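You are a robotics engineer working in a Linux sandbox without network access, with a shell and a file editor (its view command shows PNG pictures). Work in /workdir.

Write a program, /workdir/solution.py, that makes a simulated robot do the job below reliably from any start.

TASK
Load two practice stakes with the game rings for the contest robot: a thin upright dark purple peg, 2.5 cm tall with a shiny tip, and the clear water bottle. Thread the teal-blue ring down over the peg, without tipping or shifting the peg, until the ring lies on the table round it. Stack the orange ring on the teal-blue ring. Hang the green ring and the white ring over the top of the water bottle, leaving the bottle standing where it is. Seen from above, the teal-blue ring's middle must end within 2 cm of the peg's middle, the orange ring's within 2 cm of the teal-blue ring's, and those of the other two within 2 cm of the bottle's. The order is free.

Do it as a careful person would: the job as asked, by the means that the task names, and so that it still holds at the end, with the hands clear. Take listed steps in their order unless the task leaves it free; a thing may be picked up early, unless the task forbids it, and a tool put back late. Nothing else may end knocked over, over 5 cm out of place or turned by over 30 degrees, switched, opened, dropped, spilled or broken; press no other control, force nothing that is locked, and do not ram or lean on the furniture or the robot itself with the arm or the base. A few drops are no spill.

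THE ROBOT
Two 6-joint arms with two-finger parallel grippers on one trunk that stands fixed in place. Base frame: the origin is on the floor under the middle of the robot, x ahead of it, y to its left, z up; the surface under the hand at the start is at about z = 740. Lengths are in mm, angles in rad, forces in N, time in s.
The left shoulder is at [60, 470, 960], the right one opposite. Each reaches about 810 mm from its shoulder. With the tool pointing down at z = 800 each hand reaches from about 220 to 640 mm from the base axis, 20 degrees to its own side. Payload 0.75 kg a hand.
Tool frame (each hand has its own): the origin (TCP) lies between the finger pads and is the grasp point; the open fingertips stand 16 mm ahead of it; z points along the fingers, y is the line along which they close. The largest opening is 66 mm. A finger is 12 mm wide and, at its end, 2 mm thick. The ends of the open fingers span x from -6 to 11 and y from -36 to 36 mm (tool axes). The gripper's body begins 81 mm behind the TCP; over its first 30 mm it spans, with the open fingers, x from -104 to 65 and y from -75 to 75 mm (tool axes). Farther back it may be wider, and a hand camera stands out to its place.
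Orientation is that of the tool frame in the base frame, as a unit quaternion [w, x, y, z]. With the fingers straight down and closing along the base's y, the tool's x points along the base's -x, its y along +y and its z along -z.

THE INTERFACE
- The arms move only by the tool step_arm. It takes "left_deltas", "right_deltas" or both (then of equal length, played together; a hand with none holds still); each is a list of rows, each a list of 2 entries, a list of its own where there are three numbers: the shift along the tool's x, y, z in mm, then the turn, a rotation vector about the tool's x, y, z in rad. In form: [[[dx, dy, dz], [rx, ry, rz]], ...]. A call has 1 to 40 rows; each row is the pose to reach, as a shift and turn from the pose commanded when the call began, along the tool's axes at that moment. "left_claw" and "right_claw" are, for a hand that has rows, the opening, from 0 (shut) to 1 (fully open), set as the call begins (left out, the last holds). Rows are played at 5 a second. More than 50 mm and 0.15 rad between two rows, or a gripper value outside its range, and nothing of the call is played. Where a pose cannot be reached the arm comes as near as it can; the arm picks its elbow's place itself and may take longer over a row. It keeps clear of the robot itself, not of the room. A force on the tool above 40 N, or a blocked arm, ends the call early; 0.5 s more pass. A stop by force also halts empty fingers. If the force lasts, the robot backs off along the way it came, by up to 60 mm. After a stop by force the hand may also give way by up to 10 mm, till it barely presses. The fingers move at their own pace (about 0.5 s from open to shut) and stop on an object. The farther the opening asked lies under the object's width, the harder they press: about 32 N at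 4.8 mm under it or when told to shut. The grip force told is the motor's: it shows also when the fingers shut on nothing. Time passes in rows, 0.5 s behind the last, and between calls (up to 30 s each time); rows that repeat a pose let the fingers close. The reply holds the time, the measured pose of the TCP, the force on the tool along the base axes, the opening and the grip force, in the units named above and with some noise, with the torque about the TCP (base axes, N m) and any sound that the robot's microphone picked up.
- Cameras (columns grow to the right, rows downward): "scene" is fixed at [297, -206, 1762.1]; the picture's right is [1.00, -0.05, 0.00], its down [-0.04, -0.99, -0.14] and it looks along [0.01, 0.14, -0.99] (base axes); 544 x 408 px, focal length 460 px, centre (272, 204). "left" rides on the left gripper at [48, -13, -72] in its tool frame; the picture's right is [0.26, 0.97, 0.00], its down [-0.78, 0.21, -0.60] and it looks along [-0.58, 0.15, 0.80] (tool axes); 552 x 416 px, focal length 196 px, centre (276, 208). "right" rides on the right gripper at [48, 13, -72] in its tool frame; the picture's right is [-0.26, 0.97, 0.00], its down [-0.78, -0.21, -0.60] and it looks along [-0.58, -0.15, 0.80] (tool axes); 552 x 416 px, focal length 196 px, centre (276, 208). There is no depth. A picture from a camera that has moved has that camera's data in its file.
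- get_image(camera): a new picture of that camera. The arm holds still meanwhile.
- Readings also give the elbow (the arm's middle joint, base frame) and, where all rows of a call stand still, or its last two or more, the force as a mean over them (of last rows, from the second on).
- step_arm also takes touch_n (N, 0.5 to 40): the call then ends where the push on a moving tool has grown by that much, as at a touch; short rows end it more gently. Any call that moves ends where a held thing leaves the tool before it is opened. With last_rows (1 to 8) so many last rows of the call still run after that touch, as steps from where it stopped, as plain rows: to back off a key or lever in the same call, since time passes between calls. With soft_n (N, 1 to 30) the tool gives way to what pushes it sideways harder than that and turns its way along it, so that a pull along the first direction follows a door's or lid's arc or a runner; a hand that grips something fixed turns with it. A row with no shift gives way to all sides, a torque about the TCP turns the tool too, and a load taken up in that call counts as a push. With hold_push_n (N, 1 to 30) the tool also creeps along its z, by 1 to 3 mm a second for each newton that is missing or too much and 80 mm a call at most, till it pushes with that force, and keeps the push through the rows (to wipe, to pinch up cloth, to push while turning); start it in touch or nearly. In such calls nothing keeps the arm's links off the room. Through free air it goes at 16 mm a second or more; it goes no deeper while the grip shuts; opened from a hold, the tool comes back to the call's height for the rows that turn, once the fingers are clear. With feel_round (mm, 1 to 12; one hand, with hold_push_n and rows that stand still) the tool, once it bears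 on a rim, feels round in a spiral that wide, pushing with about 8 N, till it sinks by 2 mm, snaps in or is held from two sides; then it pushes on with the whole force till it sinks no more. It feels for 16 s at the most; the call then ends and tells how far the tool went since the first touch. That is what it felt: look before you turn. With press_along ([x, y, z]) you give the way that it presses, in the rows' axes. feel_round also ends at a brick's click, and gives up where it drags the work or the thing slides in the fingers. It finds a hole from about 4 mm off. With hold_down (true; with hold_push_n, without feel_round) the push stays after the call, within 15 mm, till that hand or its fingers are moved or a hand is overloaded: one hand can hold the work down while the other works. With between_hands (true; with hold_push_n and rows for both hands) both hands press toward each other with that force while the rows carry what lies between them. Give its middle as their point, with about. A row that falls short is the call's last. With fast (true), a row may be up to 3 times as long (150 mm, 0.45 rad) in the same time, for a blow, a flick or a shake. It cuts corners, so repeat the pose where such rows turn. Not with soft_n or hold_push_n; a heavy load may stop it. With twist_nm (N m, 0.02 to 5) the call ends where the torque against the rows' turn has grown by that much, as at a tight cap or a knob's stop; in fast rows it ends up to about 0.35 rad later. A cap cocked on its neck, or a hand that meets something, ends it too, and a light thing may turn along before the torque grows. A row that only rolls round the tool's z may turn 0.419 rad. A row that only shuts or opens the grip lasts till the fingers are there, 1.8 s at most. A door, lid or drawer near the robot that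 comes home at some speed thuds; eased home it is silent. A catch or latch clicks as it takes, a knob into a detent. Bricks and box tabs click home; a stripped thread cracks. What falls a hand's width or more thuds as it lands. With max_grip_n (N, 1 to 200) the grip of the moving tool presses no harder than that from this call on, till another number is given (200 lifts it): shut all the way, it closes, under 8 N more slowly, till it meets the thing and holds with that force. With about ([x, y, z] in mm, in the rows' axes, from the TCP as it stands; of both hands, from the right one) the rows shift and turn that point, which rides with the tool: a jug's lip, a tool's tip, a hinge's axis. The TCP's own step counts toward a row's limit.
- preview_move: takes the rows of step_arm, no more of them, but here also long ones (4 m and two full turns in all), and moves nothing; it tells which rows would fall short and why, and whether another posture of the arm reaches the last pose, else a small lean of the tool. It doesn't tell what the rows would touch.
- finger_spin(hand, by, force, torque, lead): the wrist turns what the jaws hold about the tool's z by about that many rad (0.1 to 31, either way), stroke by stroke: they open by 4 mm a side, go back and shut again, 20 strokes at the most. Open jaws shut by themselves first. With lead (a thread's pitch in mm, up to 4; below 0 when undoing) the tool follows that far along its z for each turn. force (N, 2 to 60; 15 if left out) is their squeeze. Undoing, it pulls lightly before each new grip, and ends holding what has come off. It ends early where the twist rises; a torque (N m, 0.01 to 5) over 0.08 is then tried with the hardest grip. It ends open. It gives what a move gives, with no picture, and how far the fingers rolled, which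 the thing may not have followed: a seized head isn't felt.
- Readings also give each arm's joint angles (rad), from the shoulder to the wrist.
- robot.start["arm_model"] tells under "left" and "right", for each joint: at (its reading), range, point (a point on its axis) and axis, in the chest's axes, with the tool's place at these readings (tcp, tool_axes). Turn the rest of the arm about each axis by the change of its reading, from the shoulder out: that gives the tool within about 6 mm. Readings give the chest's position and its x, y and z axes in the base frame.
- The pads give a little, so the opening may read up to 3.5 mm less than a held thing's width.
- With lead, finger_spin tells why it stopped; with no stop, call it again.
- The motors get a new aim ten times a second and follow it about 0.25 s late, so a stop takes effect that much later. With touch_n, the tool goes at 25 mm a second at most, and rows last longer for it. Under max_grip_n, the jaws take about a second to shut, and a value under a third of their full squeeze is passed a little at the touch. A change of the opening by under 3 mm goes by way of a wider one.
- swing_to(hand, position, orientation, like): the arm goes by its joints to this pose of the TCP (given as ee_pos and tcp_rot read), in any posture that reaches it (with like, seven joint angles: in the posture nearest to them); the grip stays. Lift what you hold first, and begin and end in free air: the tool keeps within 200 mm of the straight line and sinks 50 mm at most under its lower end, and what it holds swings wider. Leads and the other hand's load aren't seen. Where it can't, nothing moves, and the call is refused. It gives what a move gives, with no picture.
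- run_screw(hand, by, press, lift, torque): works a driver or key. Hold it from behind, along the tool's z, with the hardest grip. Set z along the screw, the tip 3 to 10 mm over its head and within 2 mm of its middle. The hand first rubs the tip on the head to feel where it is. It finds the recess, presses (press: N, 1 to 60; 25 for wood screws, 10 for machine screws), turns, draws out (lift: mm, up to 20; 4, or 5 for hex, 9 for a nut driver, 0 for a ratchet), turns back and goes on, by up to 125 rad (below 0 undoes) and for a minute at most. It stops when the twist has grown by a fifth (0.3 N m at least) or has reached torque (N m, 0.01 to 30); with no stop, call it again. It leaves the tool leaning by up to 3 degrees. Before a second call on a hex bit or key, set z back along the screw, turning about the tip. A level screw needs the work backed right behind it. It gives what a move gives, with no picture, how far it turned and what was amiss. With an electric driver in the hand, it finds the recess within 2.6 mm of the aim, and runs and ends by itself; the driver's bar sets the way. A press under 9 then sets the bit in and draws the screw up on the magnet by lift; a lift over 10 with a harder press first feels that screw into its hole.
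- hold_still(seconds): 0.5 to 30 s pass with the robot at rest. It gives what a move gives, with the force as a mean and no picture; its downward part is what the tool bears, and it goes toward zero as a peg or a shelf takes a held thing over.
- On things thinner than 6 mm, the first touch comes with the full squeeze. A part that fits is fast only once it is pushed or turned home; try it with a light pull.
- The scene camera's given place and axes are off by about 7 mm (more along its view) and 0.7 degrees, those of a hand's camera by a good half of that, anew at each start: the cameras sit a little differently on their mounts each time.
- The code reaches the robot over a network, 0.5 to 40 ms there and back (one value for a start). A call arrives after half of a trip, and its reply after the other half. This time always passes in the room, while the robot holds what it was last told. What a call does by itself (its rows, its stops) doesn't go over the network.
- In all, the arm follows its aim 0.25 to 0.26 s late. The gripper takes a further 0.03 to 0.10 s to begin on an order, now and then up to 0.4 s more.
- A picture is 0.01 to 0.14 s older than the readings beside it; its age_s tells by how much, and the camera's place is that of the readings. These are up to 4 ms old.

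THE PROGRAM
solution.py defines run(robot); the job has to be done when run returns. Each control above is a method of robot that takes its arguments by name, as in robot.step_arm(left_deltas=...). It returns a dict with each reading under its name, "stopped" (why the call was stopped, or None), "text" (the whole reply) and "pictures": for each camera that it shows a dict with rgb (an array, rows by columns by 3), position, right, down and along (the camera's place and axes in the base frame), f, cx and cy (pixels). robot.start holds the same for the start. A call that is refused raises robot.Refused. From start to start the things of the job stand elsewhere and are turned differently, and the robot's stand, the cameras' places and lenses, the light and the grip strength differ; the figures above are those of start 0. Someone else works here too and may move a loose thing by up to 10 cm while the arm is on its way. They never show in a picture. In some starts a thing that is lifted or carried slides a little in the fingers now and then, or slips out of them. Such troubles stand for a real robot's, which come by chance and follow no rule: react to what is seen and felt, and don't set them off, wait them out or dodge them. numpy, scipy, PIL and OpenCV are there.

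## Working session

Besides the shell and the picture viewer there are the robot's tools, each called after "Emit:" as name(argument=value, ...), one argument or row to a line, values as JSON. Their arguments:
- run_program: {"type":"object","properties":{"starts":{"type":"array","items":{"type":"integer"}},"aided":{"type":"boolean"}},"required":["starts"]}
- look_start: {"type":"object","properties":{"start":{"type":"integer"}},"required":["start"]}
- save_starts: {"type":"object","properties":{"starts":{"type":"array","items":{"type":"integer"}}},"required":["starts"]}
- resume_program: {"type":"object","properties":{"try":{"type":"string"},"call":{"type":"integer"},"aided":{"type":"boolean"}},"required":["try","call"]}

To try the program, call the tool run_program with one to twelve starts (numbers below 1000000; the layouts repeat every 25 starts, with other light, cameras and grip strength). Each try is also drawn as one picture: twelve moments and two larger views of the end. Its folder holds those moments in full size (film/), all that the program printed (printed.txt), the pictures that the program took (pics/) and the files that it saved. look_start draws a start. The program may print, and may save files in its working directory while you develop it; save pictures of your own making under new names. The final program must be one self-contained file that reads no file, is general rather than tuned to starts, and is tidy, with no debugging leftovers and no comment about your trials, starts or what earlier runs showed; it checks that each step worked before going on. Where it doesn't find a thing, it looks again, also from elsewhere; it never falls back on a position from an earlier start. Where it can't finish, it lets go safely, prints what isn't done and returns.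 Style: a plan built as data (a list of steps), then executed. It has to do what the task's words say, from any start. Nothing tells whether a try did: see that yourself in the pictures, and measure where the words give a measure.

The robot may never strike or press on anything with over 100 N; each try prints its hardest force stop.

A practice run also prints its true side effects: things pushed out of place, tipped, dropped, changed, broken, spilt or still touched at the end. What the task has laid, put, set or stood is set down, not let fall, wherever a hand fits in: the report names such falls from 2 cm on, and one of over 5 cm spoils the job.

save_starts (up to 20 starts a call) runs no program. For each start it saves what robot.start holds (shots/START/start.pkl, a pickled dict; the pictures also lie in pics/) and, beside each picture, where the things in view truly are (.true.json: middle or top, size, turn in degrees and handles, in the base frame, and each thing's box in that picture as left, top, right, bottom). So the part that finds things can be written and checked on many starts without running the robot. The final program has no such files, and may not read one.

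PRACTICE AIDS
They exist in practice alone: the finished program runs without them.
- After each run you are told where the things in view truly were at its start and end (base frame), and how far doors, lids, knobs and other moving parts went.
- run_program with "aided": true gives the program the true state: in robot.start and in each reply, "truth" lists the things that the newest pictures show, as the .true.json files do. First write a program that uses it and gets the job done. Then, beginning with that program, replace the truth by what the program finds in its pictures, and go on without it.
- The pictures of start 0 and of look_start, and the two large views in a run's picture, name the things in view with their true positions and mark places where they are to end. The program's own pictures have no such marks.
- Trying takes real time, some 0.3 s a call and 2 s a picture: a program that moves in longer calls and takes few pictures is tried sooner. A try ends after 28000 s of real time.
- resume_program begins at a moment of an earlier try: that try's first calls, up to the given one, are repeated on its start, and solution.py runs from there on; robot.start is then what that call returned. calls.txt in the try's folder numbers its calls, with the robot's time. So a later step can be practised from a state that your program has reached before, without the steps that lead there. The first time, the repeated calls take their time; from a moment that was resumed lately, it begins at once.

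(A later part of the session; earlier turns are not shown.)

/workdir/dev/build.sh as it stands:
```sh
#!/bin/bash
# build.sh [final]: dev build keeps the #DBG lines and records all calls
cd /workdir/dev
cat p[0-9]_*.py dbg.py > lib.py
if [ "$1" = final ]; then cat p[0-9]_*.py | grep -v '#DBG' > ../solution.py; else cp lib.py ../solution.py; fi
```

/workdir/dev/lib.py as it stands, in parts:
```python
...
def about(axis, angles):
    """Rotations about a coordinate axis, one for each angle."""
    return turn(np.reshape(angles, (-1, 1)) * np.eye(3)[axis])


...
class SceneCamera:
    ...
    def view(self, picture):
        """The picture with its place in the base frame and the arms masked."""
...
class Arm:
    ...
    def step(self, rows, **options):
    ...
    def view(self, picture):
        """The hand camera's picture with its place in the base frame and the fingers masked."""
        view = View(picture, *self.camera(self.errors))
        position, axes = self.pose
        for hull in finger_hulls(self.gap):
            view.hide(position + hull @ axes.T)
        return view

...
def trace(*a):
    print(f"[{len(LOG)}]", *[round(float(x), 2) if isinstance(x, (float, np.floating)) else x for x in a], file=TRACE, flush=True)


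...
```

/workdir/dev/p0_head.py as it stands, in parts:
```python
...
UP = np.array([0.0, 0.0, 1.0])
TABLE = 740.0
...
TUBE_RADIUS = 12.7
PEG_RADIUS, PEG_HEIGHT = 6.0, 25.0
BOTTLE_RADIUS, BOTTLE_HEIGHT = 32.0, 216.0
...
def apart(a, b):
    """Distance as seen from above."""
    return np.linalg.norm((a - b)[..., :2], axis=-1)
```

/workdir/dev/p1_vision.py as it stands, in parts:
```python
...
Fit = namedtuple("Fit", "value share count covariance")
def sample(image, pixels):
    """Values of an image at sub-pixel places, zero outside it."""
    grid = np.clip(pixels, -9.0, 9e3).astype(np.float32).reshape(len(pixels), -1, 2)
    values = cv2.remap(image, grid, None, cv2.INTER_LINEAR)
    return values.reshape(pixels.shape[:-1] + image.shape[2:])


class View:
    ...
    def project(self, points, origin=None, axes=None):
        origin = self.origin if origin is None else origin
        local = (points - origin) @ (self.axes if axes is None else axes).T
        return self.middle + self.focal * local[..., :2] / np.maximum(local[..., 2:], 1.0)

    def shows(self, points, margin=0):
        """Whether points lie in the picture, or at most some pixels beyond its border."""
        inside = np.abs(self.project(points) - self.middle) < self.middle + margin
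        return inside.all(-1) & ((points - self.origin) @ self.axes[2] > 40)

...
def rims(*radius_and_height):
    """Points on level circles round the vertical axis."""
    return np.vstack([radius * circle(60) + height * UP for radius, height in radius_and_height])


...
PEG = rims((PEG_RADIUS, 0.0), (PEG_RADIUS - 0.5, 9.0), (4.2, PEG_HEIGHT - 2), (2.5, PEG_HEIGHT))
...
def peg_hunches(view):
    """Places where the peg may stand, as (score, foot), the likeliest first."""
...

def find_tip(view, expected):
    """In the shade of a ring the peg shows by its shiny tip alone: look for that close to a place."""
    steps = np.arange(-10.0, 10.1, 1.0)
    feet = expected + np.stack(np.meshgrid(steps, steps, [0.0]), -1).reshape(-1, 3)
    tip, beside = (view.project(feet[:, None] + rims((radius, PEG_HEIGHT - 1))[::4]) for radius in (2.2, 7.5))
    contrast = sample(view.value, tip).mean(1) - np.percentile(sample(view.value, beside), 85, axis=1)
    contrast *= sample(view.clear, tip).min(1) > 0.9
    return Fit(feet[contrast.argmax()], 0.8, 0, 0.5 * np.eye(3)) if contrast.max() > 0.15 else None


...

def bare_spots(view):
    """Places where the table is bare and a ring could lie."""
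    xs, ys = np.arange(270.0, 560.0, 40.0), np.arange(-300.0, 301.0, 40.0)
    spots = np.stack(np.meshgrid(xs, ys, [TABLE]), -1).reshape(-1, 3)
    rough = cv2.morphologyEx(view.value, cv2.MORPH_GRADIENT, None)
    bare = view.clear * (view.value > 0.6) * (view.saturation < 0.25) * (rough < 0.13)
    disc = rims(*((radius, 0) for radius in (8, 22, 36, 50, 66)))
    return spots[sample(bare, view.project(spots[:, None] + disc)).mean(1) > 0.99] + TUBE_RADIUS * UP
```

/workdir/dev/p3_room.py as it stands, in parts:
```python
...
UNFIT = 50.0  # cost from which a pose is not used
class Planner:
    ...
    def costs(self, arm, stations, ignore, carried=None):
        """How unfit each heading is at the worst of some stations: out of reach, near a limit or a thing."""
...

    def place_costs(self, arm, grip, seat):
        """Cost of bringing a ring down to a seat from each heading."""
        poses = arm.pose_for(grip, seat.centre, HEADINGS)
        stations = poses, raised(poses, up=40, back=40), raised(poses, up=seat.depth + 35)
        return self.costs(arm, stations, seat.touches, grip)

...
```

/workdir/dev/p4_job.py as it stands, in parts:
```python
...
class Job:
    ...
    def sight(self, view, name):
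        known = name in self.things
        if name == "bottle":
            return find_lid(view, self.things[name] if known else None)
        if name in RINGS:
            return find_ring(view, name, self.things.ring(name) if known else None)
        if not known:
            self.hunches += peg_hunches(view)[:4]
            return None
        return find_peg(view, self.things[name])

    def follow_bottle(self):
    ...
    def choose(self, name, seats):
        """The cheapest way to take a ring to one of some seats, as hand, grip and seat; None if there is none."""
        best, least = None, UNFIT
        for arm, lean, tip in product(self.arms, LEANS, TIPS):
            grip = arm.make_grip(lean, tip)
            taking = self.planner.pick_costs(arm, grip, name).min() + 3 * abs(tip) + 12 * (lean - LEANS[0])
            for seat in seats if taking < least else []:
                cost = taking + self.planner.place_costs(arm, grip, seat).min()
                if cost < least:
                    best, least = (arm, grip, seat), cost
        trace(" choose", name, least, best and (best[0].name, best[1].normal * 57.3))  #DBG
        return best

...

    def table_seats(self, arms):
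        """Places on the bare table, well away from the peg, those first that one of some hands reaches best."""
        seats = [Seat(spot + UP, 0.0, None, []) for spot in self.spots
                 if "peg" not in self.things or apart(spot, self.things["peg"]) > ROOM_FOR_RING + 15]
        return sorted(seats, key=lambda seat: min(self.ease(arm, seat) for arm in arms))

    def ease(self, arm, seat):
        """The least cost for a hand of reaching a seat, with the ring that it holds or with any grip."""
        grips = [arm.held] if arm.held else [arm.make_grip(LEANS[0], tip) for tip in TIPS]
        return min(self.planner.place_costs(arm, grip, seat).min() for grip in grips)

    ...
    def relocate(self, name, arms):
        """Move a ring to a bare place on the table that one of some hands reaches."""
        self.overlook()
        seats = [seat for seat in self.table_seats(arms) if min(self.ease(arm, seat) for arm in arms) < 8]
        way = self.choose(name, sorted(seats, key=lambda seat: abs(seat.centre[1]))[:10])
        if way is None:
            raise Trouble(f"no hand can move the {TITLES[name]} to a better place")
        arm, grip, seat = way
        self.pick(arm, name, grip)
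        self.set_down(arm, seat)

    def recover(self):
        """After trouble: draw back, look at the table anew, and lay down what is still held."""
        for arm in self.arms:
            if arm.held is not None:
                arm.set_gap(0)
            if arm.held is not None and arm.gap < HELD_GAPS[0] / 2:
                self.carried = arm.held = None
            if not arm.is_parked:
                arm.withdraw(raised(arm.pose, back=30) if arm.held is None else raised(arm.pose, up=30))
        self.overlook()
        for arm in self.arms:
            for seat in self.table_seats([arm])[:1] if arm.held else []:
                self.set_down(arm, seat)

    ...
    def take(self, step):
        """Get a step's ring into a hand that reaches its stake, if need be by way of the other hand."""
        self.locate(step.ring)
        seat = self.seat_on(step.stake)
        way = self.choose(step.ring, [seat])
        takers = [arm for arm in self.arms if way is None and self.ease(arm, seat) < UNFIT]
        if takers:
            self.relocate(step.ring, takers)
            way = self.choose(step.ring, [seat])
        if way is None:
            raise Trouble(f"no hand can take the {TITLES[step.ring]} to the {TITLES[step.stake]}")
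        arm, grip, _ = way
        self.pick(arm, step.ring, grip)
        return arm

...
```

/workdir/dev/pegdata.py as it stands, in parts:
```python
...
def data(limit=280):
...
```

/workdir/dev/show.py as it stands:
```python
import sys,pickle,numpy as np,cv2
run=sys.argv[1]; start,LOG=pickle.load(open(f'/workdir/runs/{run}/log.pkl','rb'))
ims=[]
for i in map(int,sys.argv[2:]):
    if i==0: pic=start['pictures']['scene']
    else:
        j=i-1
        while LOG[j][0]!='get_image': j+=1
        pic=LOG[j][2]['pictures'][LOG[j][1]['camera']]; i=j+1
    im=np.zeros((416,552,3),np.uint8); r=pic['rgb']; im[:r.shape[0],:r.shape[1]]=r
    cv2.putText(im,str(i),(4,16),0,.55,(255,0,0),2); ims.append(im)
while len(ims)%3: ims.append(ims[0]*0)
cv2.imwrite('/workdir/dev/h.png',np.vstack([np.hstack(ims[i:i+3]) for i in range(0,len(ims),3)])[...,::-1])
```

```bash
cd /workdir/dev && python - <<'EOF'
s=open('p1_vision.py').read()
old=s[s.index("def find_tip("):s.index("def bare_spots(")]
new='''def peg_marks(view, feet):
    """For many places seen from close by: the evidence for a shiny tip on a dark purple body, and its contrast."""
    tip, body = rims((2.2, PEG_TIP))[::6], rims((4.6, 4), (4.8, 10), (2.8, 16))[::5]
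    tips, bodies, arounds = (view.project(feet[:, None] + shape) for shape in (tip, body, rims((10, 24), (11, 8))[::6]))
    sight = (view.origin - feet)[:, None]
    beside_tip = np.linalg.norm(body[:, :2] + (PEG_TIP - body[:, 2:]) * sight[..., :2] / sight[..., 2:], axis=2) > 4.5

    def on_body(image):
        return (sample(image, bodies) * beside_tip).sum(1) / beside_tip.sum(1)

    shine, dark = sample(view.value, tips).mean(1) + 1e-3, on_body(view.value)
    dim, bright = np.percentile(sample(view.value, arounds), (10, 85), axis=1)
    tint = view.rgb @ np.float32([0.5, -1.0, 0.5])
    purple = on_body(tint) - np.median(sample(tint, arounds), axis=1)
    stands_out = np.max([dim - dark, shine - bright, 2.5 * purple], 0)
    in_sight = np.minimum(sample(view.clear, tips).min(1), on_body(view.clear))
    grey = 0.35 - sample(view.saturation, tips).mean(1)
    evidence = [(1 - dark / shine) / 0.3, stands_out / 0.13, (purple + 0.005) / 0.02, (0.8 - dark) / 0.25,
                (shine - 0.3) / 0.25, grey / 0.15, (in_sight - 0.7) / 0.11]
    return np.min(evidence, 0), shine - dark


def find_peg(view, expected=None):
    """Look for the foot of the peg from close by: at its place and, if that is in plain sight, round about."""

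    def search(middle, radius, step, least):
        steps = np.arange(-radius, radius + 0.1, step)
        feet = np.append(middle[:2], TABLE) + np.stack(np.meshgrid(steps, steps, [0.0]), -1).reshape(-1, 3)
        feet = feet[view.shows(feet + 12 * UP, -12) & (np.linalg.norm(feet - view.origin, axis=1) < 280)]
        if not len(feet):
            return None
        evidence, contrast = peg_marks(view, feet)
        best = np.where(evidence > max(least, 0.75 * evidence.max()), contrast, 0).argmax()
        return Fit(feet[best], 0.9, 1, 0.3 * np.eye(3)) if evidence.max() > least else None

    if expected is None:
        return search(view.origin, 170.0, 2.0, 0.9)
    fit = search(expected, 30.0, 1.0, 0.65)
    if fit is None and sample(view.clear, view.project(expected + PEG)[None]).min() > 0.9:
        fit = search(expected, 130.0, 2.0, 0.85)
    return fit


'''
s=s.replace(old,new)
open('p1_vision.py','w').write(s)
s=open('p0_head.py').read()
s=s.replace("PEG_RADIUS, PEG_HEIGHT = 6.0, 25.0","PEG_RADIUS, PEG_HEIGHT, PEG_TIP = 6.0, 25.0, 23.5")
open('p0_head.py','w').write(s)
s=open('p4_job.py').read()
s=s.replace('''            self.hunches += peg_hunches(view)[:4]
            return None
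        return find_peg(view, self.things[name])
''','''            self.hunches += peg_hunches(view)[:4]
        return find_peg(view, self.things[name] if known else None)
''')
s=s.replace("cost = taking + self.planner.place_costs(arm, grip, seat).min()","cost = taking + self.planner.place_costs(arm, grip, seat, name).min()")
s=s.replace('''    def ease(self, arm, seat):''','''    def ease(self, arm, seat, name):''')
s=s.replace("return min(self.planner.place_costs(arm, grip, seat).min() for grip in grips)","return min(self.planner.place_costs(arm, grip, seat, name).min() for grip in grips)")
s=s.replace("def table_seats(self, arms):","def table_seats(self, arms, name):")
s=s.replace("min(self.ease(arm, seat) for arm in arms)","min(self.ease(arm, seat, name) for arm in arms)")
s=s.replace("self.table_seats(arms)","self.table_seats(arms, name)").replace("self.table_seats([arm])","self.table_seats([arm], self.carried)")
s=s.replace("self.ease(arm, seat) < UNFIT","self.ease(arm, seat, step.ring) < UNFIT")
open('p4_job.py','w').write(s)
s=open('p3_room.py').read()
s=s.replace("def place_costs(self, arm, grip, seat):","def place_costs(self, arm, grip, seat, name=None):")
s=s.replace("self.costs(arm, stations, seat.touches, grip)","self.costs(arm, stations, [*seat.touches, name], grip)")
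open('p3_room.py','w').write(s)
EOF
./build.sh; cat > t_peg5.py <<'EOF'
from pegdata import *
import time
T=[];tt=0;n=0
for run,i,v,true,e in data():
    seen=v.shows(true+12*UP,-12) and np.linalg.norm(true-v.origin)<270 and sample(v.clear,v.project(true+PEG)[None]).mean()>.8
    ex=e['peg']['place']; t=time.time()
    f=find_peg(v,true if ex is None or apart(ex,true)>30 else ex); g=find_peg(v); tt+=time.time()-t; n+=1
    if seen and f is None: print('miss',run,i)
    if seen and g is None: print('miss-wide',run,i)
    for k,h in(('near',f),('wide',g)):
        if h is not None and apart(h.value,true)>25: print('FALSE',k,run,i,h.value)
    if f is not None and ex is not None: T.append(apart(f.value,ex))
print(len(T),np.percentile(T,[50,90,100]),tt/n)
EOF
python t_peg5.py
```

```text
miss-wide 008_start0 11
miss-wide 008_start0 146
miss-wide 008_start0 155
miss 008_start7 37
miss-wide 008_start7 37
miss-wide 009_start1 24
miss-wide 009_start1 48
miss-wide 009_start18 79
miss-wide 009_start21 83
miss 009_start6 11
miss-wide 009_start6 11
miss 009_start6 18
miss-wide 009_start6 18
81 [ 1.4  7.6 15.3] 0.07589316117136102
```

Emit:
run_program(
  starts=[4,5,8,9,11,12,13,14],
  aided=true,
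)

```text
start 4: the program ran to its end; ended at 254 s after 127 calls; force stops 0; side effects: none; picture: runs/010_start4/film.png
truly, at the start (base frame, mm): game ring middle [436.0, 132.0, 753.0], turned 4.0 degrees; side table top [560.0, 70.0, 740.0], turned -90.0 degrees; game ring middle [249.0, 229.0, 753.0], turned 172.0 degrees; game ring middle [292.0, -315.0, 753.0], turned 104.0 degrees; water bottle middle [485.0, -301.0, 846.0], turned -132.0 degrees; game ring middle [368.0, -150.0, 753.0], turned -73.0 degrees; stepped spacer stack middle [525.0, 142.0, 752.0], turned -90.0 degrees; lid middle [485.0, -301.0, 950.0], turned -132.0 degrees
truly, at the end (base frame, mm): game ring middle [526.0, 139.0, 753.0], turned -111.0 degrees; side table top [560.0, 70.0, 740.0], turned -90.0 degrees; game ring middle [525.0, 138.0, 779.0], turned 0.0 degrees; game ring middle [485.0, -301.0, 897.0], turned -96.0 degrees; water bottle middle [485.0, -301.0, 846.0], turned -132.0 degrees; game ring middle [484.0, -301.0, 923.0], turned 40.0 degrees; lid middle [485.0, -301.0, 950.0], turned -132.0 degrees; outlet tester middle [296.0, -441.0, 753.0], turned -60.0 degrees; build log middle [400.0, 530.0, 746.0], turned -90.0 degrees; sponge middle [450.0, -465.0, 756.0]; lift stick middle [426.0, -663.0, 797.0], turned to -0.0 degrees (shut -24.0, open 24.0)
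truly, parts that move: lift stick turns from -24 (shut) to 24 (open) degrees: -0 at the start, -0 to -0 on the way, -0 at the end; surface cleaner trigger turns from 0 (shut) to 20 (open) degrees: -0 at the start, -0 to -0 on the way, -0 at the end; desk lamp switch slides from 0 (shut) to 2 (open) mm: -0 at the start, -0 to -0 on the way, -0 at the end; drive stick turns from -24 (shut) to 24 (open) degrees: 0 at the start, 0 to 0 on the way, 0 at the end; conveyor button slides from 0 (shut) to 2 (open) mm: -0 at the start, -0 to -0 on the way, -0 at the end; controller power button slides from 0 (shut) to 2 (open) mm: -0 at the start, -0 to -0 on the way, -0 at the end
All four rings are on their stakes.

start 5: the program ran to its end; ended at 176 s after 109 calls; force stops 0; side effects: none; picture: runs/010_start5/film.png
truly, at the start (base frame, mm): game ring middle [461.0, 348.0, 753.0], turned 97.0 degrees; side table top [560.0, 70.0, 740.0], turned -90.0 degrees; game ring middle [269.0, 330.0, 753.0], turned 166.0 degrees; game ring middle [318.0, -311.0, 753.0], turned -159.0 degrees; water bottle middle [486.0, -5.0, 846.0], turned 18.0 degrees; game ring middle [303.0, -21.0, 753.0], turned -41.0 degrees; stepped spacer stack middle [335.0, 146.0, 752.0], turned -90.0 degrees; outlet tester middle [296.0, -441.0, 753.0], turned -60.0 degrees; lift stick middle [426.0, -663.0, 797.0], turned to -0.0 degrees (shut -24.0, open 24.0); claw button middle [449.0, -641.0, 784.0], slid to -0.0 (shut 0.0, open 2.0); conveyor button middle [489.0, -634.0, 784.0], slid to -0.0 (shut 0.0, open 2.0); controller power button middle [471.0, -648.0, 784.0], slid to -0.0 (shut 0.0, open 2.0); sponge middle [450.0, -328.0, 756.0]; game controller middle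 [467.0, -628.0, 759.0], turned -170.0 degrees; computer mouse middle [639.0, -375.0, 759.0], turned -28.0 degrees; lid middle [486.0, -5.0, 950.0], turned 18.0 degrees
truly, at the end (base frame, mm): game ring middle [334.0, 144.0, 753.0], turned 77.0 degrees; side table top [560.0, 70.0, 740.0], turned -90.0 degrees; game ring middle [332.0, 146.0, 779.0], turned 127.0 degrees; game ring middle [486.0, -5.0, 895.0], turned 33.0 degrees; water bottle middle [486.0, -5.0, 846.0], turned 18.0 degrees; game ring middle [487.0, -8.0, 921.0], turned -80.0 degrees; stepped spacer stack middle [335.0, 146.0, 752.0], turned -90.0 degrees; outlet tester middle [296.0, -441.0, 753.0], turned -60.0 degrees; build log middle [400.0, 530.0, 746.0], turned -90.0 degrees; lift stick middle [426.0, -663.0, 797.0], turned to -0.0 degrees (shut -24.0, open 24.0); sponge middle [450.0, -328.0, 756.0]
truly, parts that move: lift stick turns from -24 (shut) to 24 (open) degrees: -0 at the start, -0 to -0 on the way, -0 at the end; claw button slides from 0 (shut) to 2 (open) mm: -0 at the start, -0 to -0 on the way, -0 at the end; conveyor button slides from 0 (shut) to 2 (open) mm: -0 at the start, -0 to -0 on the way, -0 at the end; controller power button slides from 0 (shut) to 2 (open) mm: -0 at the start, -0 to -0 on the way, -0 at the end; surface cleaner trigger turns from 0 (shut) to 20 (open) degrees: -0 at the start, -0 to -0 on the way, -0 at the end
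All four rings are on their stakes.

start 8: the program ran to its end; ended at 209 s after 111 calls; force stops 0; side effects: none; picture: runs/010_start8/film.png
truly, at the start (base frame, mm): game ring middle [452.0, 288.0, 753.0], turned 161.0 degrees; side table top [610.0, 20.0, 740.0], turned -90.0 degrees; game ring middle [315.0, 89.0, 753.0], turned 7.0 degrees; game ring middle [306.0, -326.0, 753.0], turned -42.0 degrees; water bottle middle [567.0, -103.0, 846.0], turned 106.0 degrees; game ring middle [400.0, -126.0, 753.0], turned 1.0 degrees; stepped spacer stack middle [511.0, 134.0, 752.0], turned -90.0 degrees; lid middle [567.0, -103.0, 950.0], turned 106.0 degrees
truly, at the end (base frame, mm): game ring middle [513.0, 134.0, 753.0], turned -18.0 degrees; side table top [610.0, 20.0, 740.0], turned -90.0 degrees; game ring middle [515.0, 134.0, 779.0], turned 157.0 degrees; game ring middle [567.0, -103.0, 897.0], turned 138.0 degrees; water bottle middle [567.0, -103.0, 846.0], turned 106.0 degrees; game ring middle [566.0, -104.0, 923.0], turned 101.0 degrees; stepped spacer stack middle [511.0, 134.0, 752.0], turned -90.0 degrees; outlet tester middle [346.0, -491.0, 753.0], turned -60.0 degrees; build log middle [450.0, 480.0, 746.0], turned -90.0 degrees
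truly, parts that move: vice jaw slides from 0 (shut) to 80 (open) mm: 0 at the start, 0 to 0 on the way, 0 at the end; desk lamp switch slides from 0 (shut) to 2 (open) mm: -0 at the start, -0 to -0 on the way, -0 at the end; surface cleaner trigger turns from 0 (shut) to 20 (open) degrees: -0 at the start, -0 to -0 on the way, -0 at the end
All four rings are on their stakes.

start 9: the program ran to its end; ended at 216 s after 119 calls; force stops 0; side effects: none; picture: runs/010_start9/film.png
truly, at the start (base frame, mm): game ring middle [456.0, 348.0, 753.0], turned -171.0 degrees; side table top [560.0, 70.0, 740.0], turned -90.0 degrees; game ring middle [263.0, 309.0, 753.0], turned 121.0 degrees; game ring middle [286.0, -226.0, 753.0], turned 144.0 degrees; water bottle middle [397.0, -64.0, 846.0], turned 114.0 degrees; game ring middle [357.0, 101.0, 753.0], turned -49.0 degrees; stepped spacer stack middle [551.0, 181.0, 752.0], turned -90.0 degrees; lid middle [397.0, -64.0, 950.0], turned 114.0 degrees; build log middle [400.0, 530.0, 746.0], turned -90.0 degrees; sponge middle [450.0, -321.0, 756.0]
truly, at the end (base frame, mm): game ring middle [549.0, 179.0, 753.0], turned -11.0 degrees; side table top [560.0, 70.0, 740.0], turned -90.0 degrees; game ring middle [550.0, 179.0, 779.0], turned -69.0 degrees; game ring middle [397.0, -64.0, 895.0], turned 40.0 degrees; water bottle middle [397.0, -64.0, 846.0], turned 115.0 degrees; game ring middle [396.0, -61.0, 921.0], turned 22.0 degrees; outlet tester middle [296.0, -441.0, 753.0], turned -60.0 degrees; build log middle [400.0, 530.0, 746.0], turned -90.0 degrees; lift stick middle [426.0, -663.0, 797.0], turned to -0.0 degrees (shut -24.0, open 24.0); sponge middle [450.0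, -321.0, 756.0]
truly, parts that move: lift stick turns from -24 (shut) to 24 (open) degrees: -0 at the start, -0 to -0 on the way, -0 at the end; surface cleaner trigger turns from 0 (shut) to 20 (open) degrees: -0 at the start, -0 to -0 on the way, -0 at the end; desk lamp switch slides from 0 (shut) to 2 (open) mm: -0 at the start, -0 to -0 on the way, -0 at the end
All four rings are on their stakes.

start 11: the program ran to its end; ended at 193 s after 109 calls; force stops 0; side effects: none; picture: runs/010_start11/film.png
truly, at the start (base frame, mm): game ring middle [431.0, 287.0, 753.0], turned -89.0 degrees; side table top [560.0, 70.0, 740.0], turned -90.0 degrees; game ring middle [272.0, 286.0, 753.0], turned 34.0 degrees; game ring middle [330.0, -221.0, 753.0], turned 100.0 degrees; water bottle middle [529.0, -75.0, 846.0], turned 81.0 degrees; game ring middle [258.0, 29.0, 753.0], turned -172.0 degrees; stepped spacer stack middle [459.0, 118.0, 752.0], turned -90.0 degrees; lid middle [529.0, -75.0, 950.0], turned 81.0 degrees
truly, at the end (base frame, mm): game ring middle [461.0, 116.0, 753.0], turned 9.0 degrees; side table top [560.0, 70.0, 740.0], turned -90.0 degrees; game ring middle [461.0, 116.0, 779.0], turned -156.0 degrees; game ring middle [529.0, -75.0, 895.0], turned -85.0 degrees; water bottle middle [529.0, -75.0, 846.0], turned 81.0 degrees; game ring middle [527.0, -77.0, 921.0], turned 79.0 degrees; stepped spacer stack middle [459.0, 118.0, 752.0], turned -90.0 degrees; outlet tester middle [296.0, -441.0, 753.0], turned -60.0 degrees; lift stick middle [426.0, -663.0, 797.0], turned to -0.0 degrees (shut -24.0, open 24.0); build log middle [400.0, 530.0, 746.0], turned -90.0 degrees; sponge middle [450.0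, -358.0, 756.0]
truly, parts that move: lift stick turns from -24 (shut) to 24 (open) degrees: -0 at the start, -0 to -0 on the way, -0 at the end; drive stick turns from -24 (shut) to 24 (open) degrees: 0 at the start, 0 to 0 on the way, 0 at the end; surface cleaner trigger turns from 0 (shut) to 20 (open) degrees: -0 at the start, -0 to -0 on the way, -0 at the end; desk lamp switch slides from 0 (shut) to 2 (open) mm: -0 at the start, -0 to -0 on the way, -0 at the end
All four rings are on their stakes.

start 12: the program ran to its end; ended at 210 s after 113 calls; force stops 0; side effects: none; picture: runs/010_start12/film.png
truly, at the start (base frame, mm): game ring middle [458.0, 258.0, 753.0], turned -4.0 degrees; side table top [560.0, 20.0, 740.0], turned -90.0 degrees; game ring middle [255.0, 236.0, 753.0], turned 114.0 degrees; game ring middle [290.0, -266.0, 753.0], turned -99.0 degrees; water bottle middle [332.0, -110.0, 846.0], turned 47.0 degrees; game ring middle [277.0, 54.0, 753.0], turned -33.0 degrees; stepped spacer stack middle [516.0, 32.0, 752.0], turned -90.0 degrees; lid middle [332.0, -110.0, 950.0], turned 47.0 degrees; build log middle [400.0, 480.0, 746.0], turned -90.0 degrees
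truly, at the end (base frame, mm): game ring middle [518.0, 31.0, 753.0], turned -134.0 degrees; side table top [560.0, 20.0, 740.0], turned -90.0 degrees; game ring middle [520.0, 32.0, 779.0], turned -70.0 degrees; game ring middle [332.0, -110.0, 895.0], turned 152.0 degrees; water bottle middle [332.0, -110.0, 846.0], turned 47.0 degrees; game ring middle [331.0, -107.0, 921.0], turned 66.0 degrees; outlet tester middle [296.0, -491.0, 753.0], turned -60.0 degrees; build log middle [400.0, 480.0, 746.0], turned -90.0 degrees; lid middle [332.0, -110.0, 950.0], turned 47.0 degrees; sponge middle [450.0, -398.0, 756.0]; lift stick middle [426.0, -713.0, 797.0], turned to -0.0 degrees (shut -24.0, open 24.0)
truly, parts that move: vice jaw slides from 0 (shut) to 80 (open) mm: 0 at the start, 0 to 0 on the way, 0 at the end; lift stick turns from -24 (shut) to 24 (open) degrees: -0 at the start, -0 to -0 on the way, -0 at the end; surface cleaner trigger turns from 0 (shut) to 20 (open) degrees: -0 at the start, -0 to -0 on the way, -0 at the end; desk lamp switch slides from 0 (shut) to 2 (open) mm: -0 at the start, -0 to -0 on the way, -0 at the end
All four rings are on their stakes.

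start 13: the program ran to its end; ended at 194 s after 113 calls; force stops 0; side effects: none; picture: runs/010_start13/film.png
truly, at the start (base frame, mm): game ring middle [503.0, 201.0, 753.0], turned 177.0 degrees; side table top [560.0, 70.0, 740.0], turned -90.0 degrees; game ring middle [257.0, 174.0, 753.0], turned 133.0 degrees; game ring middle [311.0, -285.0, 753.0], turned -115.0 degrees; water bottle middle [494.0, -198.0, 846.0], turned 126.0 degrees; game ring middle [352.0, -60.0, 753.0], turned -111.0 degrees; stepped spacer stack middle [466.0, 121.0, 752.0], turned -90.0 degrees; lid middle [494.0, -198.0, 950.0], turned 126.0 degrees
truly, at the end (base frame, mm): game ring middle [466.0, 121.0, 753.0], turned 117.0 degrees; side table top [560.0, 70.0, 740.0], turned -90.0 degrees; game ring middle [469.0, 120.0, 779.0], turned -59.0 degrees; game ring middle [494.0, -198.0, 897.0], turned 34.0 degrees; water bottle middle [494.0, -198.0, 846.0], turned 126.0 degrees; game ring middle [492.0, -200.0, 924.0], turned 110.0 degrees; stepped spacer stack middle [466.0, 121.0, 752.0], turned -90.0 degrees; outlet tester middle [296.0, -441.0, 753.0], turned -60.0 degrees; lid middle [494.0, -198.0, 950.0], turned 126.0 degrees; build log middle [400.0, 530.0, 746.0], turned -90.0 degrees; lift stick middle [426.0, -663.0, 797.0], turned to -0.0 degrees (shut -24.0, open 24.0); sponge middle [479.0, -420.0, 756.0]
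truly, parts that move: lift stick turns from -24 (shut) to 24 (open) degrees: -0 at the start, -0 to -0 on the way, -0 at the end; drive stick turns from -24 (shut) to 24 (open) degrees: 0 at the start, 0 to 0 on the way, 0 at the end; surface cleaner trigger turns from 0 (shut) to 20 (open) degrees: -0 at the start, -0 to -0 on the way, -0 at the end; desk lamp switch slides from 0 (shut) to 2 (open) mm: -0 at the start, -0 to -0 on the way, -0 at the end
All four rings are on their stakes.

start 14: the program ran to its end; ended at 203 s after 112 calls; force stops 0; side effects: none; picture: runs/010_start14/film.png
truly, at the start (base frame, mm): game ring middle [497.0, 295.0, 753.0], turned 100.0 degrees; side table top [560.0, 70.0, 740.0], turned -90.0 degrees; game ring middle [317.0, 339.0, 753.0], turned 85.0 degrees; game ring middle [402.0, -224.0, 753.0], turned -173.0 degrees; water bottle middle [531.0, -185.0, 846.0], turned -171.0 degrees; game ring middle [269.0, -23.0, 753.0], turned 71.0 degrees; stepped spacer stack middle [462.0, 111.0, 752.0], turned -90.0 degrees; lid middle [531.0, -185.0, 950.0], turned -171.0 degrees; build log middle [400.0, 530.0, 746.0], turned -90.0 degrees
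truly, at the end (base frame, mm): game ring middle [462.0, 110.0, 753.0], turned -120.0 degrees; side table top [560.0, 70.0, 740.0], turned -90.0 degrees; game ring middle [463.0, 111.0, 779.0], turned -85.0 degrees; game ring middle [531.0, -185.0, 896.0], turned -68.0 degrees; water bottle middle [531.0, -185.0, 846.0], turned -171.0 degrees; game ring middle [528.0, -186.0, 922.0], turned -58.0 degrees; stepped spacer stack middle [462.0, 111.0, 752.0], turned -90.0 degrees; outlet tester middle [296.0, -441.0, 753.0], turned -60.0 degrees; lift stick middle [426.0, -663.0, 797.0], turned to -0.0 degrees (shut -24.0, open 24.0); build log middle [400.0, 530.0, 746.0], turned -90.0 degrees; lid middle [531.0, -185.0, 950.0], turned -171.0 degrees; sponge middle [450.0, -373.0, 756.0]
truly, parts that move: lift stick turns from -24 (shut) to 24 (open) degrees: -0 at the start, -0 to -0 on the way, -0 at the end; drive stick turns from -24 (shut) to 24 (open) degrees: 0 at the start, 0 to 0 on the way, 0 at the end; surface cleaner trigger turns from 0 (shut) to 20 (open) degrees: -0 at the start, -0 to -0 on the way, -0 at the end; desk lamp switch slides from 0 (shut) to 2 (open) mm: -0 at the start, -0 to -0 on the way, -0 at the end
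All four rings are on their stakes.
```

```bash
cd /workdir/dev && rm -f looks_007* looks_008_start3* && cat > audit.py <<'EOF'
import sys,re,glob,pickle,numpy as np
np.set_printoptions(precision=1,suppress=True,linewidth=200)
def vec(s): return np.array([float(x) for x in s.split()])
for d in sorted(sum((glob.glob(f'/workdir/runs/{p}*') for p in sys.argv[1:]),[])):
    T=open(d+'/trace.txt').read().splitlines(); notes=[]; held=[]; clear=[]; errs=[]; shares=[]; thr=[]
    for l in T:
        i=int(l[1:l.index(']')]); b=re.findall(r'\[([-\d\. e]+)\]',l)[1:]
        if ' anew ' in l and i>3: notes.append(f'{i}:anew '+l.split()[2]+('^' if 'None' not in l else ''))
        if 'TROUBLE' in l: notes.append(f'{i}:T')
        if 'STEP' in l: held=[]
        if ' held ' in l:
            h=vec(b[0]),vec(b[1]); shares.append(float(l.split()[2]))
            if held and (np.linalg.norm(h[0]-held[-1][0])>2.5 or np.linalg.norm(h[1]-held[-1][1])>4): notes.append(f'{i}:slide {np.linalg.norm(h[0]-held[-1][0]):.0f}mm/{np.linalg.norm(h[1]-held[-1][1]):.0f}d')
            held.append(h)
        if ' route ' in l: clear.append(float(l.split()[-2]))
        if ' move ' in l: errs.append(np.abs(vec(b[1])).max())
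        if ' thread ' in l: thr.append(np.linalg.norm(vec(b[0])[:2]))
        if ' choose ' in l and float(l.split()[3])>6: notes.append(f'{i}:cost '+l.split()[3])
        m=re.search(r'chi(\d+)',l)
        if m and 12<int(m[1]): notes.append(f'{i}:chi{m[1]} '+' '.join(l.split()[1:3]))
    print(d.split('/')[-1],f'clear {min(clear):.0f} err {max(errs):.1f} heldshare {min(shares,default=0):.2f} thread {max(thr,default=0):.1f}',', '.join(notes)[:400])
EOF
python audit.py 008 009 010
```

```text
008_start0 clear 2 err 6.9 heldshare 0.79 thread 3.3 9:chi2405 l white, 9:anew white, 18:T, 19:T, 20:T, 23:chi1901 s white, 23:anew white, 41:T, 58:chi39 r white, 58:chi29 r white, 58:anew white, 60:chi37 r white, 60:chi31 r white
008_start3 clear 10 err 5.4 heldshare 0.61 thread 3.6 51:slide 3mm/3d, 53:chi3779 l white, 53:chi36 l white
008_start7 clear 7 err 3.8 heldshare 0.73 thread 3.4 
009_start1 clear 9 err 5.9 heldshare 0.76 thread 3.1 
009_start10 clear 8 err 5.6 heldshare 0.77 thread 4.6 
009_start18 clear 6 err 5.5 heldshare 0.76 thread 3.0 
009_start21 clear 6 err 7.1 heldshare 0.83 thread 3.0 
009_start4 clear 9 err 3.7 heldshare 0.76 thread 2.9 5:cost 50.0, 5:T, 8:cost 50.0, 8:T, 22:anew bottle, 78:cost 50.0, 78:T, 79:cost 50.0, 79:T, 81:cost 50.0, 81:T, 82:cost 50.0, 82:T
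009_start6 clear 8 err 5.3 heldshare 0.77 thread 5.8 48:slide 3mm/7d, 106:chi21 r bottle
010_start11 clear 5 err 4.5 heldshare 0.77 thread 3.2 
010_start12 clear 5 err 5.7 heldshare 0.74 thread 6.3 107:chi16 l bottle
010_start13 clear 6 err 7.3 heldshare 0.78 thread 3.6 45:slide 3mm/4d
010_start14 clear 5 err 5.5 heldshare 0.79 thread 3.1 
010_start4 clear 9 err 6.2 heldshare 0.78 thread 3.0 21:slide 5mm/5d, 51:slide 3mm/2d, 71:anew bottle
010_start5 clear 6 err 6.1 heldshare 0.78 thread 3.9 
010_start8 clear 8 err 7.5 heldshare 0.80 thread 3.7 
010_start9 clear 7 err 5.3 heldshare 0.81 thread 3.3 70:chi149 r white, 70:anew white, 90:chi123 l white, 90:anew white
```

```bash
cd /workdir/runs && grep -h "^\[7[01]\]\|^\[0\]\|^\[5\].*look\|^\[\(21\|18\|24\|51\|48\)\].*held" 010_start4/trace.txt | cut -c1-170; echo; grep -h "white d" 010_start9/trace.txt | cut -c1-130 | head -12; echo; grep -h "^\[10[0-9]\]" 010_start12/trace.txt | grep -v route| cut -c1-170; cd ../dev; python show.py 010_start9 70 90 92; cp h.png h1.png; python show.py 010_start12 103 105 107;  python -c "
import cv2,numpy as np
cv2.imwrite('h.png',np.vstack([cv2.imread('h1.png'),cv2.imread('h.png')]))"
```

```text
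[0]  mount left 1.0 [ 53.5 -14.2 -76.8]
[0]  mount right 1.0 [ 49.   14.2 -71. ]
[0]   s green d1140 s0.93 n95 chi0 [ 300.6 -310.7  752.7] 
[0]  anew green [ 300.6 -310.7  752.7] None
[0]   s orange d736 s0.92 n110 chi0 [252.8 231.3 752.7] 
[0]  anew orange [252.8 231.3 752.7] None
[0]   s teal d799 s0.90 n108 chi0 [440.9 136.1 752.7] 
[0]  anew teal [440.9 136.1 752.7] None
[0]   s white d1008 s0.88 n106 chi0 [ 373.5 -152.   752.7] 
[0]  anew white [ 373.5 -152.   752.7] None
[0]  look scene ['green', 'orange', 'teal', 'white'] [-0. -0.  0. -0. -0.  0.]
[0]   l orange d427 s0.95 n114 chi0 [251.8 232.4 752.7] 
[0]   l teal d456 s0.97 n116 chi0 [438.8 137.6 752.7] 
[0]   l green d544 s0.72 n73 chi0 [ 299.6 -306.5  752.7] 
[0]   l white d489 s0.95 n114 chi1 [ 373.5 -143.3  752.8] 
[0]  look left ['green', 'orange', 'teal', 'white'] [-0.4  0.  -0.  -0.3 -0.2  1. ]
[0]   r white d425 s1.00 n120 chi0 [ 372.1 -145.   752.8] 
[0]   r teal d499 s1.00 n59 chi0 [438.4 135.6 752.7] 
[0]   r green d460 s0.98 n118 chi0 [ 295.2 -310.2  752.7] 
[0]   r orange d511 s0.95 n84 chi0 [249.1 231.1 752.7] 
[0]  look right ['green', 'orange', 'teal', 'white'] [ 0.4  0.1  0.1 -0.2  0.2 -1.2]
[0]  route left 0 0 143.15 45.0
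[5]  look left ['peg'] [-0.  -0.1 -0.  -0.8 -0.   1.5]
[18]  held 1.0 80 [  2.8 -34.   26.4] [ -0.4 -22.9 -52.5] off [ 2.6 -0.3 -0.5] tilt 1 gap 25.1
[21]  held 0.96 76 [  2.9 -32.4  31. ] [  1.  -26.9 -50.6] off [ 3.3  0.8 -0.2] tilt 5 gap 24.7
[24]  held 0.92 73 [  3.  -32.7  30.4] [  2.1 -27.3 -50.3] off [3.8 0.6 0.5] tilt 1 gap 24.7
[48]  held 1.0 80 [  3.3 -34.   25.4] [ -0.  -22.9 -52.5] off [3.  2.  0.3] tilt 1 gap 24.7
[51]  held 1.0 79 [  3.1 -33.1  28.3] [  0.3 -25.  -51.5] off [ 3.1  2.2 -1. ] tilt 2 gap 24.7
[71]   r bottle d314 s1.00 n48 chi0 [ 488.1 -303.   956. ] off [ 3.1 -2.  -0.5]
[71]  anew bottle [ 488.1 -303.   956. ] None
[71]   r orange d493 s0.97 n91 chi0 [528.7 140.4 777.3] off [ 3.7  2.4 -1.4]
[71]   r white d365 s1.00 n120 chi1 [ 370.2 -149.9  752.9] off [2.2 0.1 0.2]
[71]  look right ['bottle', 'orange', 'white'] [ 0.1  0.1  0.  -0.3  0.4 -1.2]
[71]  choose green 0.84 ('right', array([  0. ,  23.4, -52.3]))

[0]   s white d1412 s1.00 n120 chi0 [356.6 117.2 752.7] 
[0]   l white d433 s0.98 n118 chi1 [367.2 106.2 752.7] 
[0]   r white d431 s0.99 n119 chi1 [366.6 103.6 752.7] 
[3]   s white d1412 s1.00 n120 chi0 [365.9 102.7 752.7] off [8.9 1.7 0. ]
[9]   l white d360 s0.91 n93 chi0 [358.2 102.2 752.7] off [1.2 1.2 0. ]
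[70]   r white d582 s0.91 n79 chi149 [352.8 106.2 754.6] off [-4.2  5.2  1.9]
[70]   r white d582 s0.91 n79 chi1 [473.7 266.6 752.7] off [116.7 165.6   0. ]
[90]   l white d307 s0.96 n112 chi123 [356.  110.2 754.6] off [-1.   9.2  1.9]
[90]   l white d307 s0.96 n112 chi0 [351.7 104.3 752.7] off [-5.3  3.3  0. ]
[93]   l white d205 s0.96 n113 chi0 [352.6 104.  752.7] off [-4.4  3.   0. ]
[95]   l white d144 s0.98 n99 chi0 [352.5 103.8 752.7] off [-4.5  2.8 -0. ]
[97]   l white d113 s0.90 n85 chi0 [352.4 103.7 752.6] off [-4.6  2.7 -0.1]

[100]  held 0.97 71 [  3.3 -34.3  24.8] [  0.1 -23.  -52.5] off [-4.8  0.7  0.7] gap 26.0
[100]   l bottle d215 s1.00 n48 chi0 [ 327.2 -108.   955.9] off [-4.8  2.  -0.6]
[100]  look left ['bottle'] [ 0.5  0.   0.2 -0.5  2.3 -0.3]
[101]  move left [308.2 -68.3 999.9] err [-0.4  1.4 -5.7] [-11.2, 23.5, -7.6]
[102]  move left [308.2 -68.3 980.9] err [ 0.9 -1.1  0.9] [3.4, -8.6, 2.0]
[103]  held 0.99 73 [  3.4 -34.3  24.7] [  0.1 -23.1 -52.4] off [-5.   2.1  0.3] gap 26.0
[103]   l bottle d117 s1.00 n17 chi0 [ 327.2 -108.   955.9] off [-4.8  2.  -0.6]
[103]   l orange d388 s1.00 n80 chi0 [514.6  35.6 778.7] off [-5.4  3.6  0. ]
[103]  look left ['bottle', 'orange'] [ 0.5  0.   0.2 -0.5  2.3 -0.3]
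[103]  thread 46.77 [-0.1  1.2 47.9] [-0.1 -0.  57.3] (array([ 332., -109.,  973.]), 0) (array([ 332., -110.,  950.]), 0)
[104]  move left [308.3 -68.3 960.7] err [ 0.2 -0.7 -0.7] [-5.1, 8.8, 1.1]
[105]  held 0.88 65 [  3.3 -34.2  24.9] [  0.1 -23.  -52.5] off [-4.   2.3 -0.6] tilt 1 gap 26.0
[105]   l orange d374 s0.98 n103 chi0 [514.6  35.5 778.6] off [-5.4  3.5 -0.1]
[105]  look left ['orange'] [ 0.5  0.   0.2 -0.5  2.3 -0.3]
[105]  thread 26.77 [-1.2  1.4 26.1] [-0.   0.3 57.3] (array([ 330., -109.,  952.]), 1) (array([ 332., -110.,  950.]), 0)
[106]  move left [308.2 -68.3 934.2] err [ 0.4  0.4 -2.1] [2.1, -3.5, 7.3]
[107]  held 0.74 54 [  3.4 -34.3  24.8] [  0.6 -23.1 -52.4] off [-4.5  1.6  0.3] gap 26.0
[107]   l bottle d98 s1.00 n17 chi16 [ 329.1 -110.6  955.5] off [-2.9 -0.6 -1. ]
[107]   l orange d355 s0.98 n109 chi0 [514.8  34.1 779.4] off [-5.2  2.1  0.7]
[107]  look left ['bottle', 'orange'] [ 0.3 -0.2  0.2 -0.4  2.2 -0.3]
[107]  thread 0.0 [-4.5  4.4 -0.1] [-0.3 -0.4 57.3] (array([ 331., -107.,  923.]), 0) (array([ 332., -110.,  950.]), 0)
```

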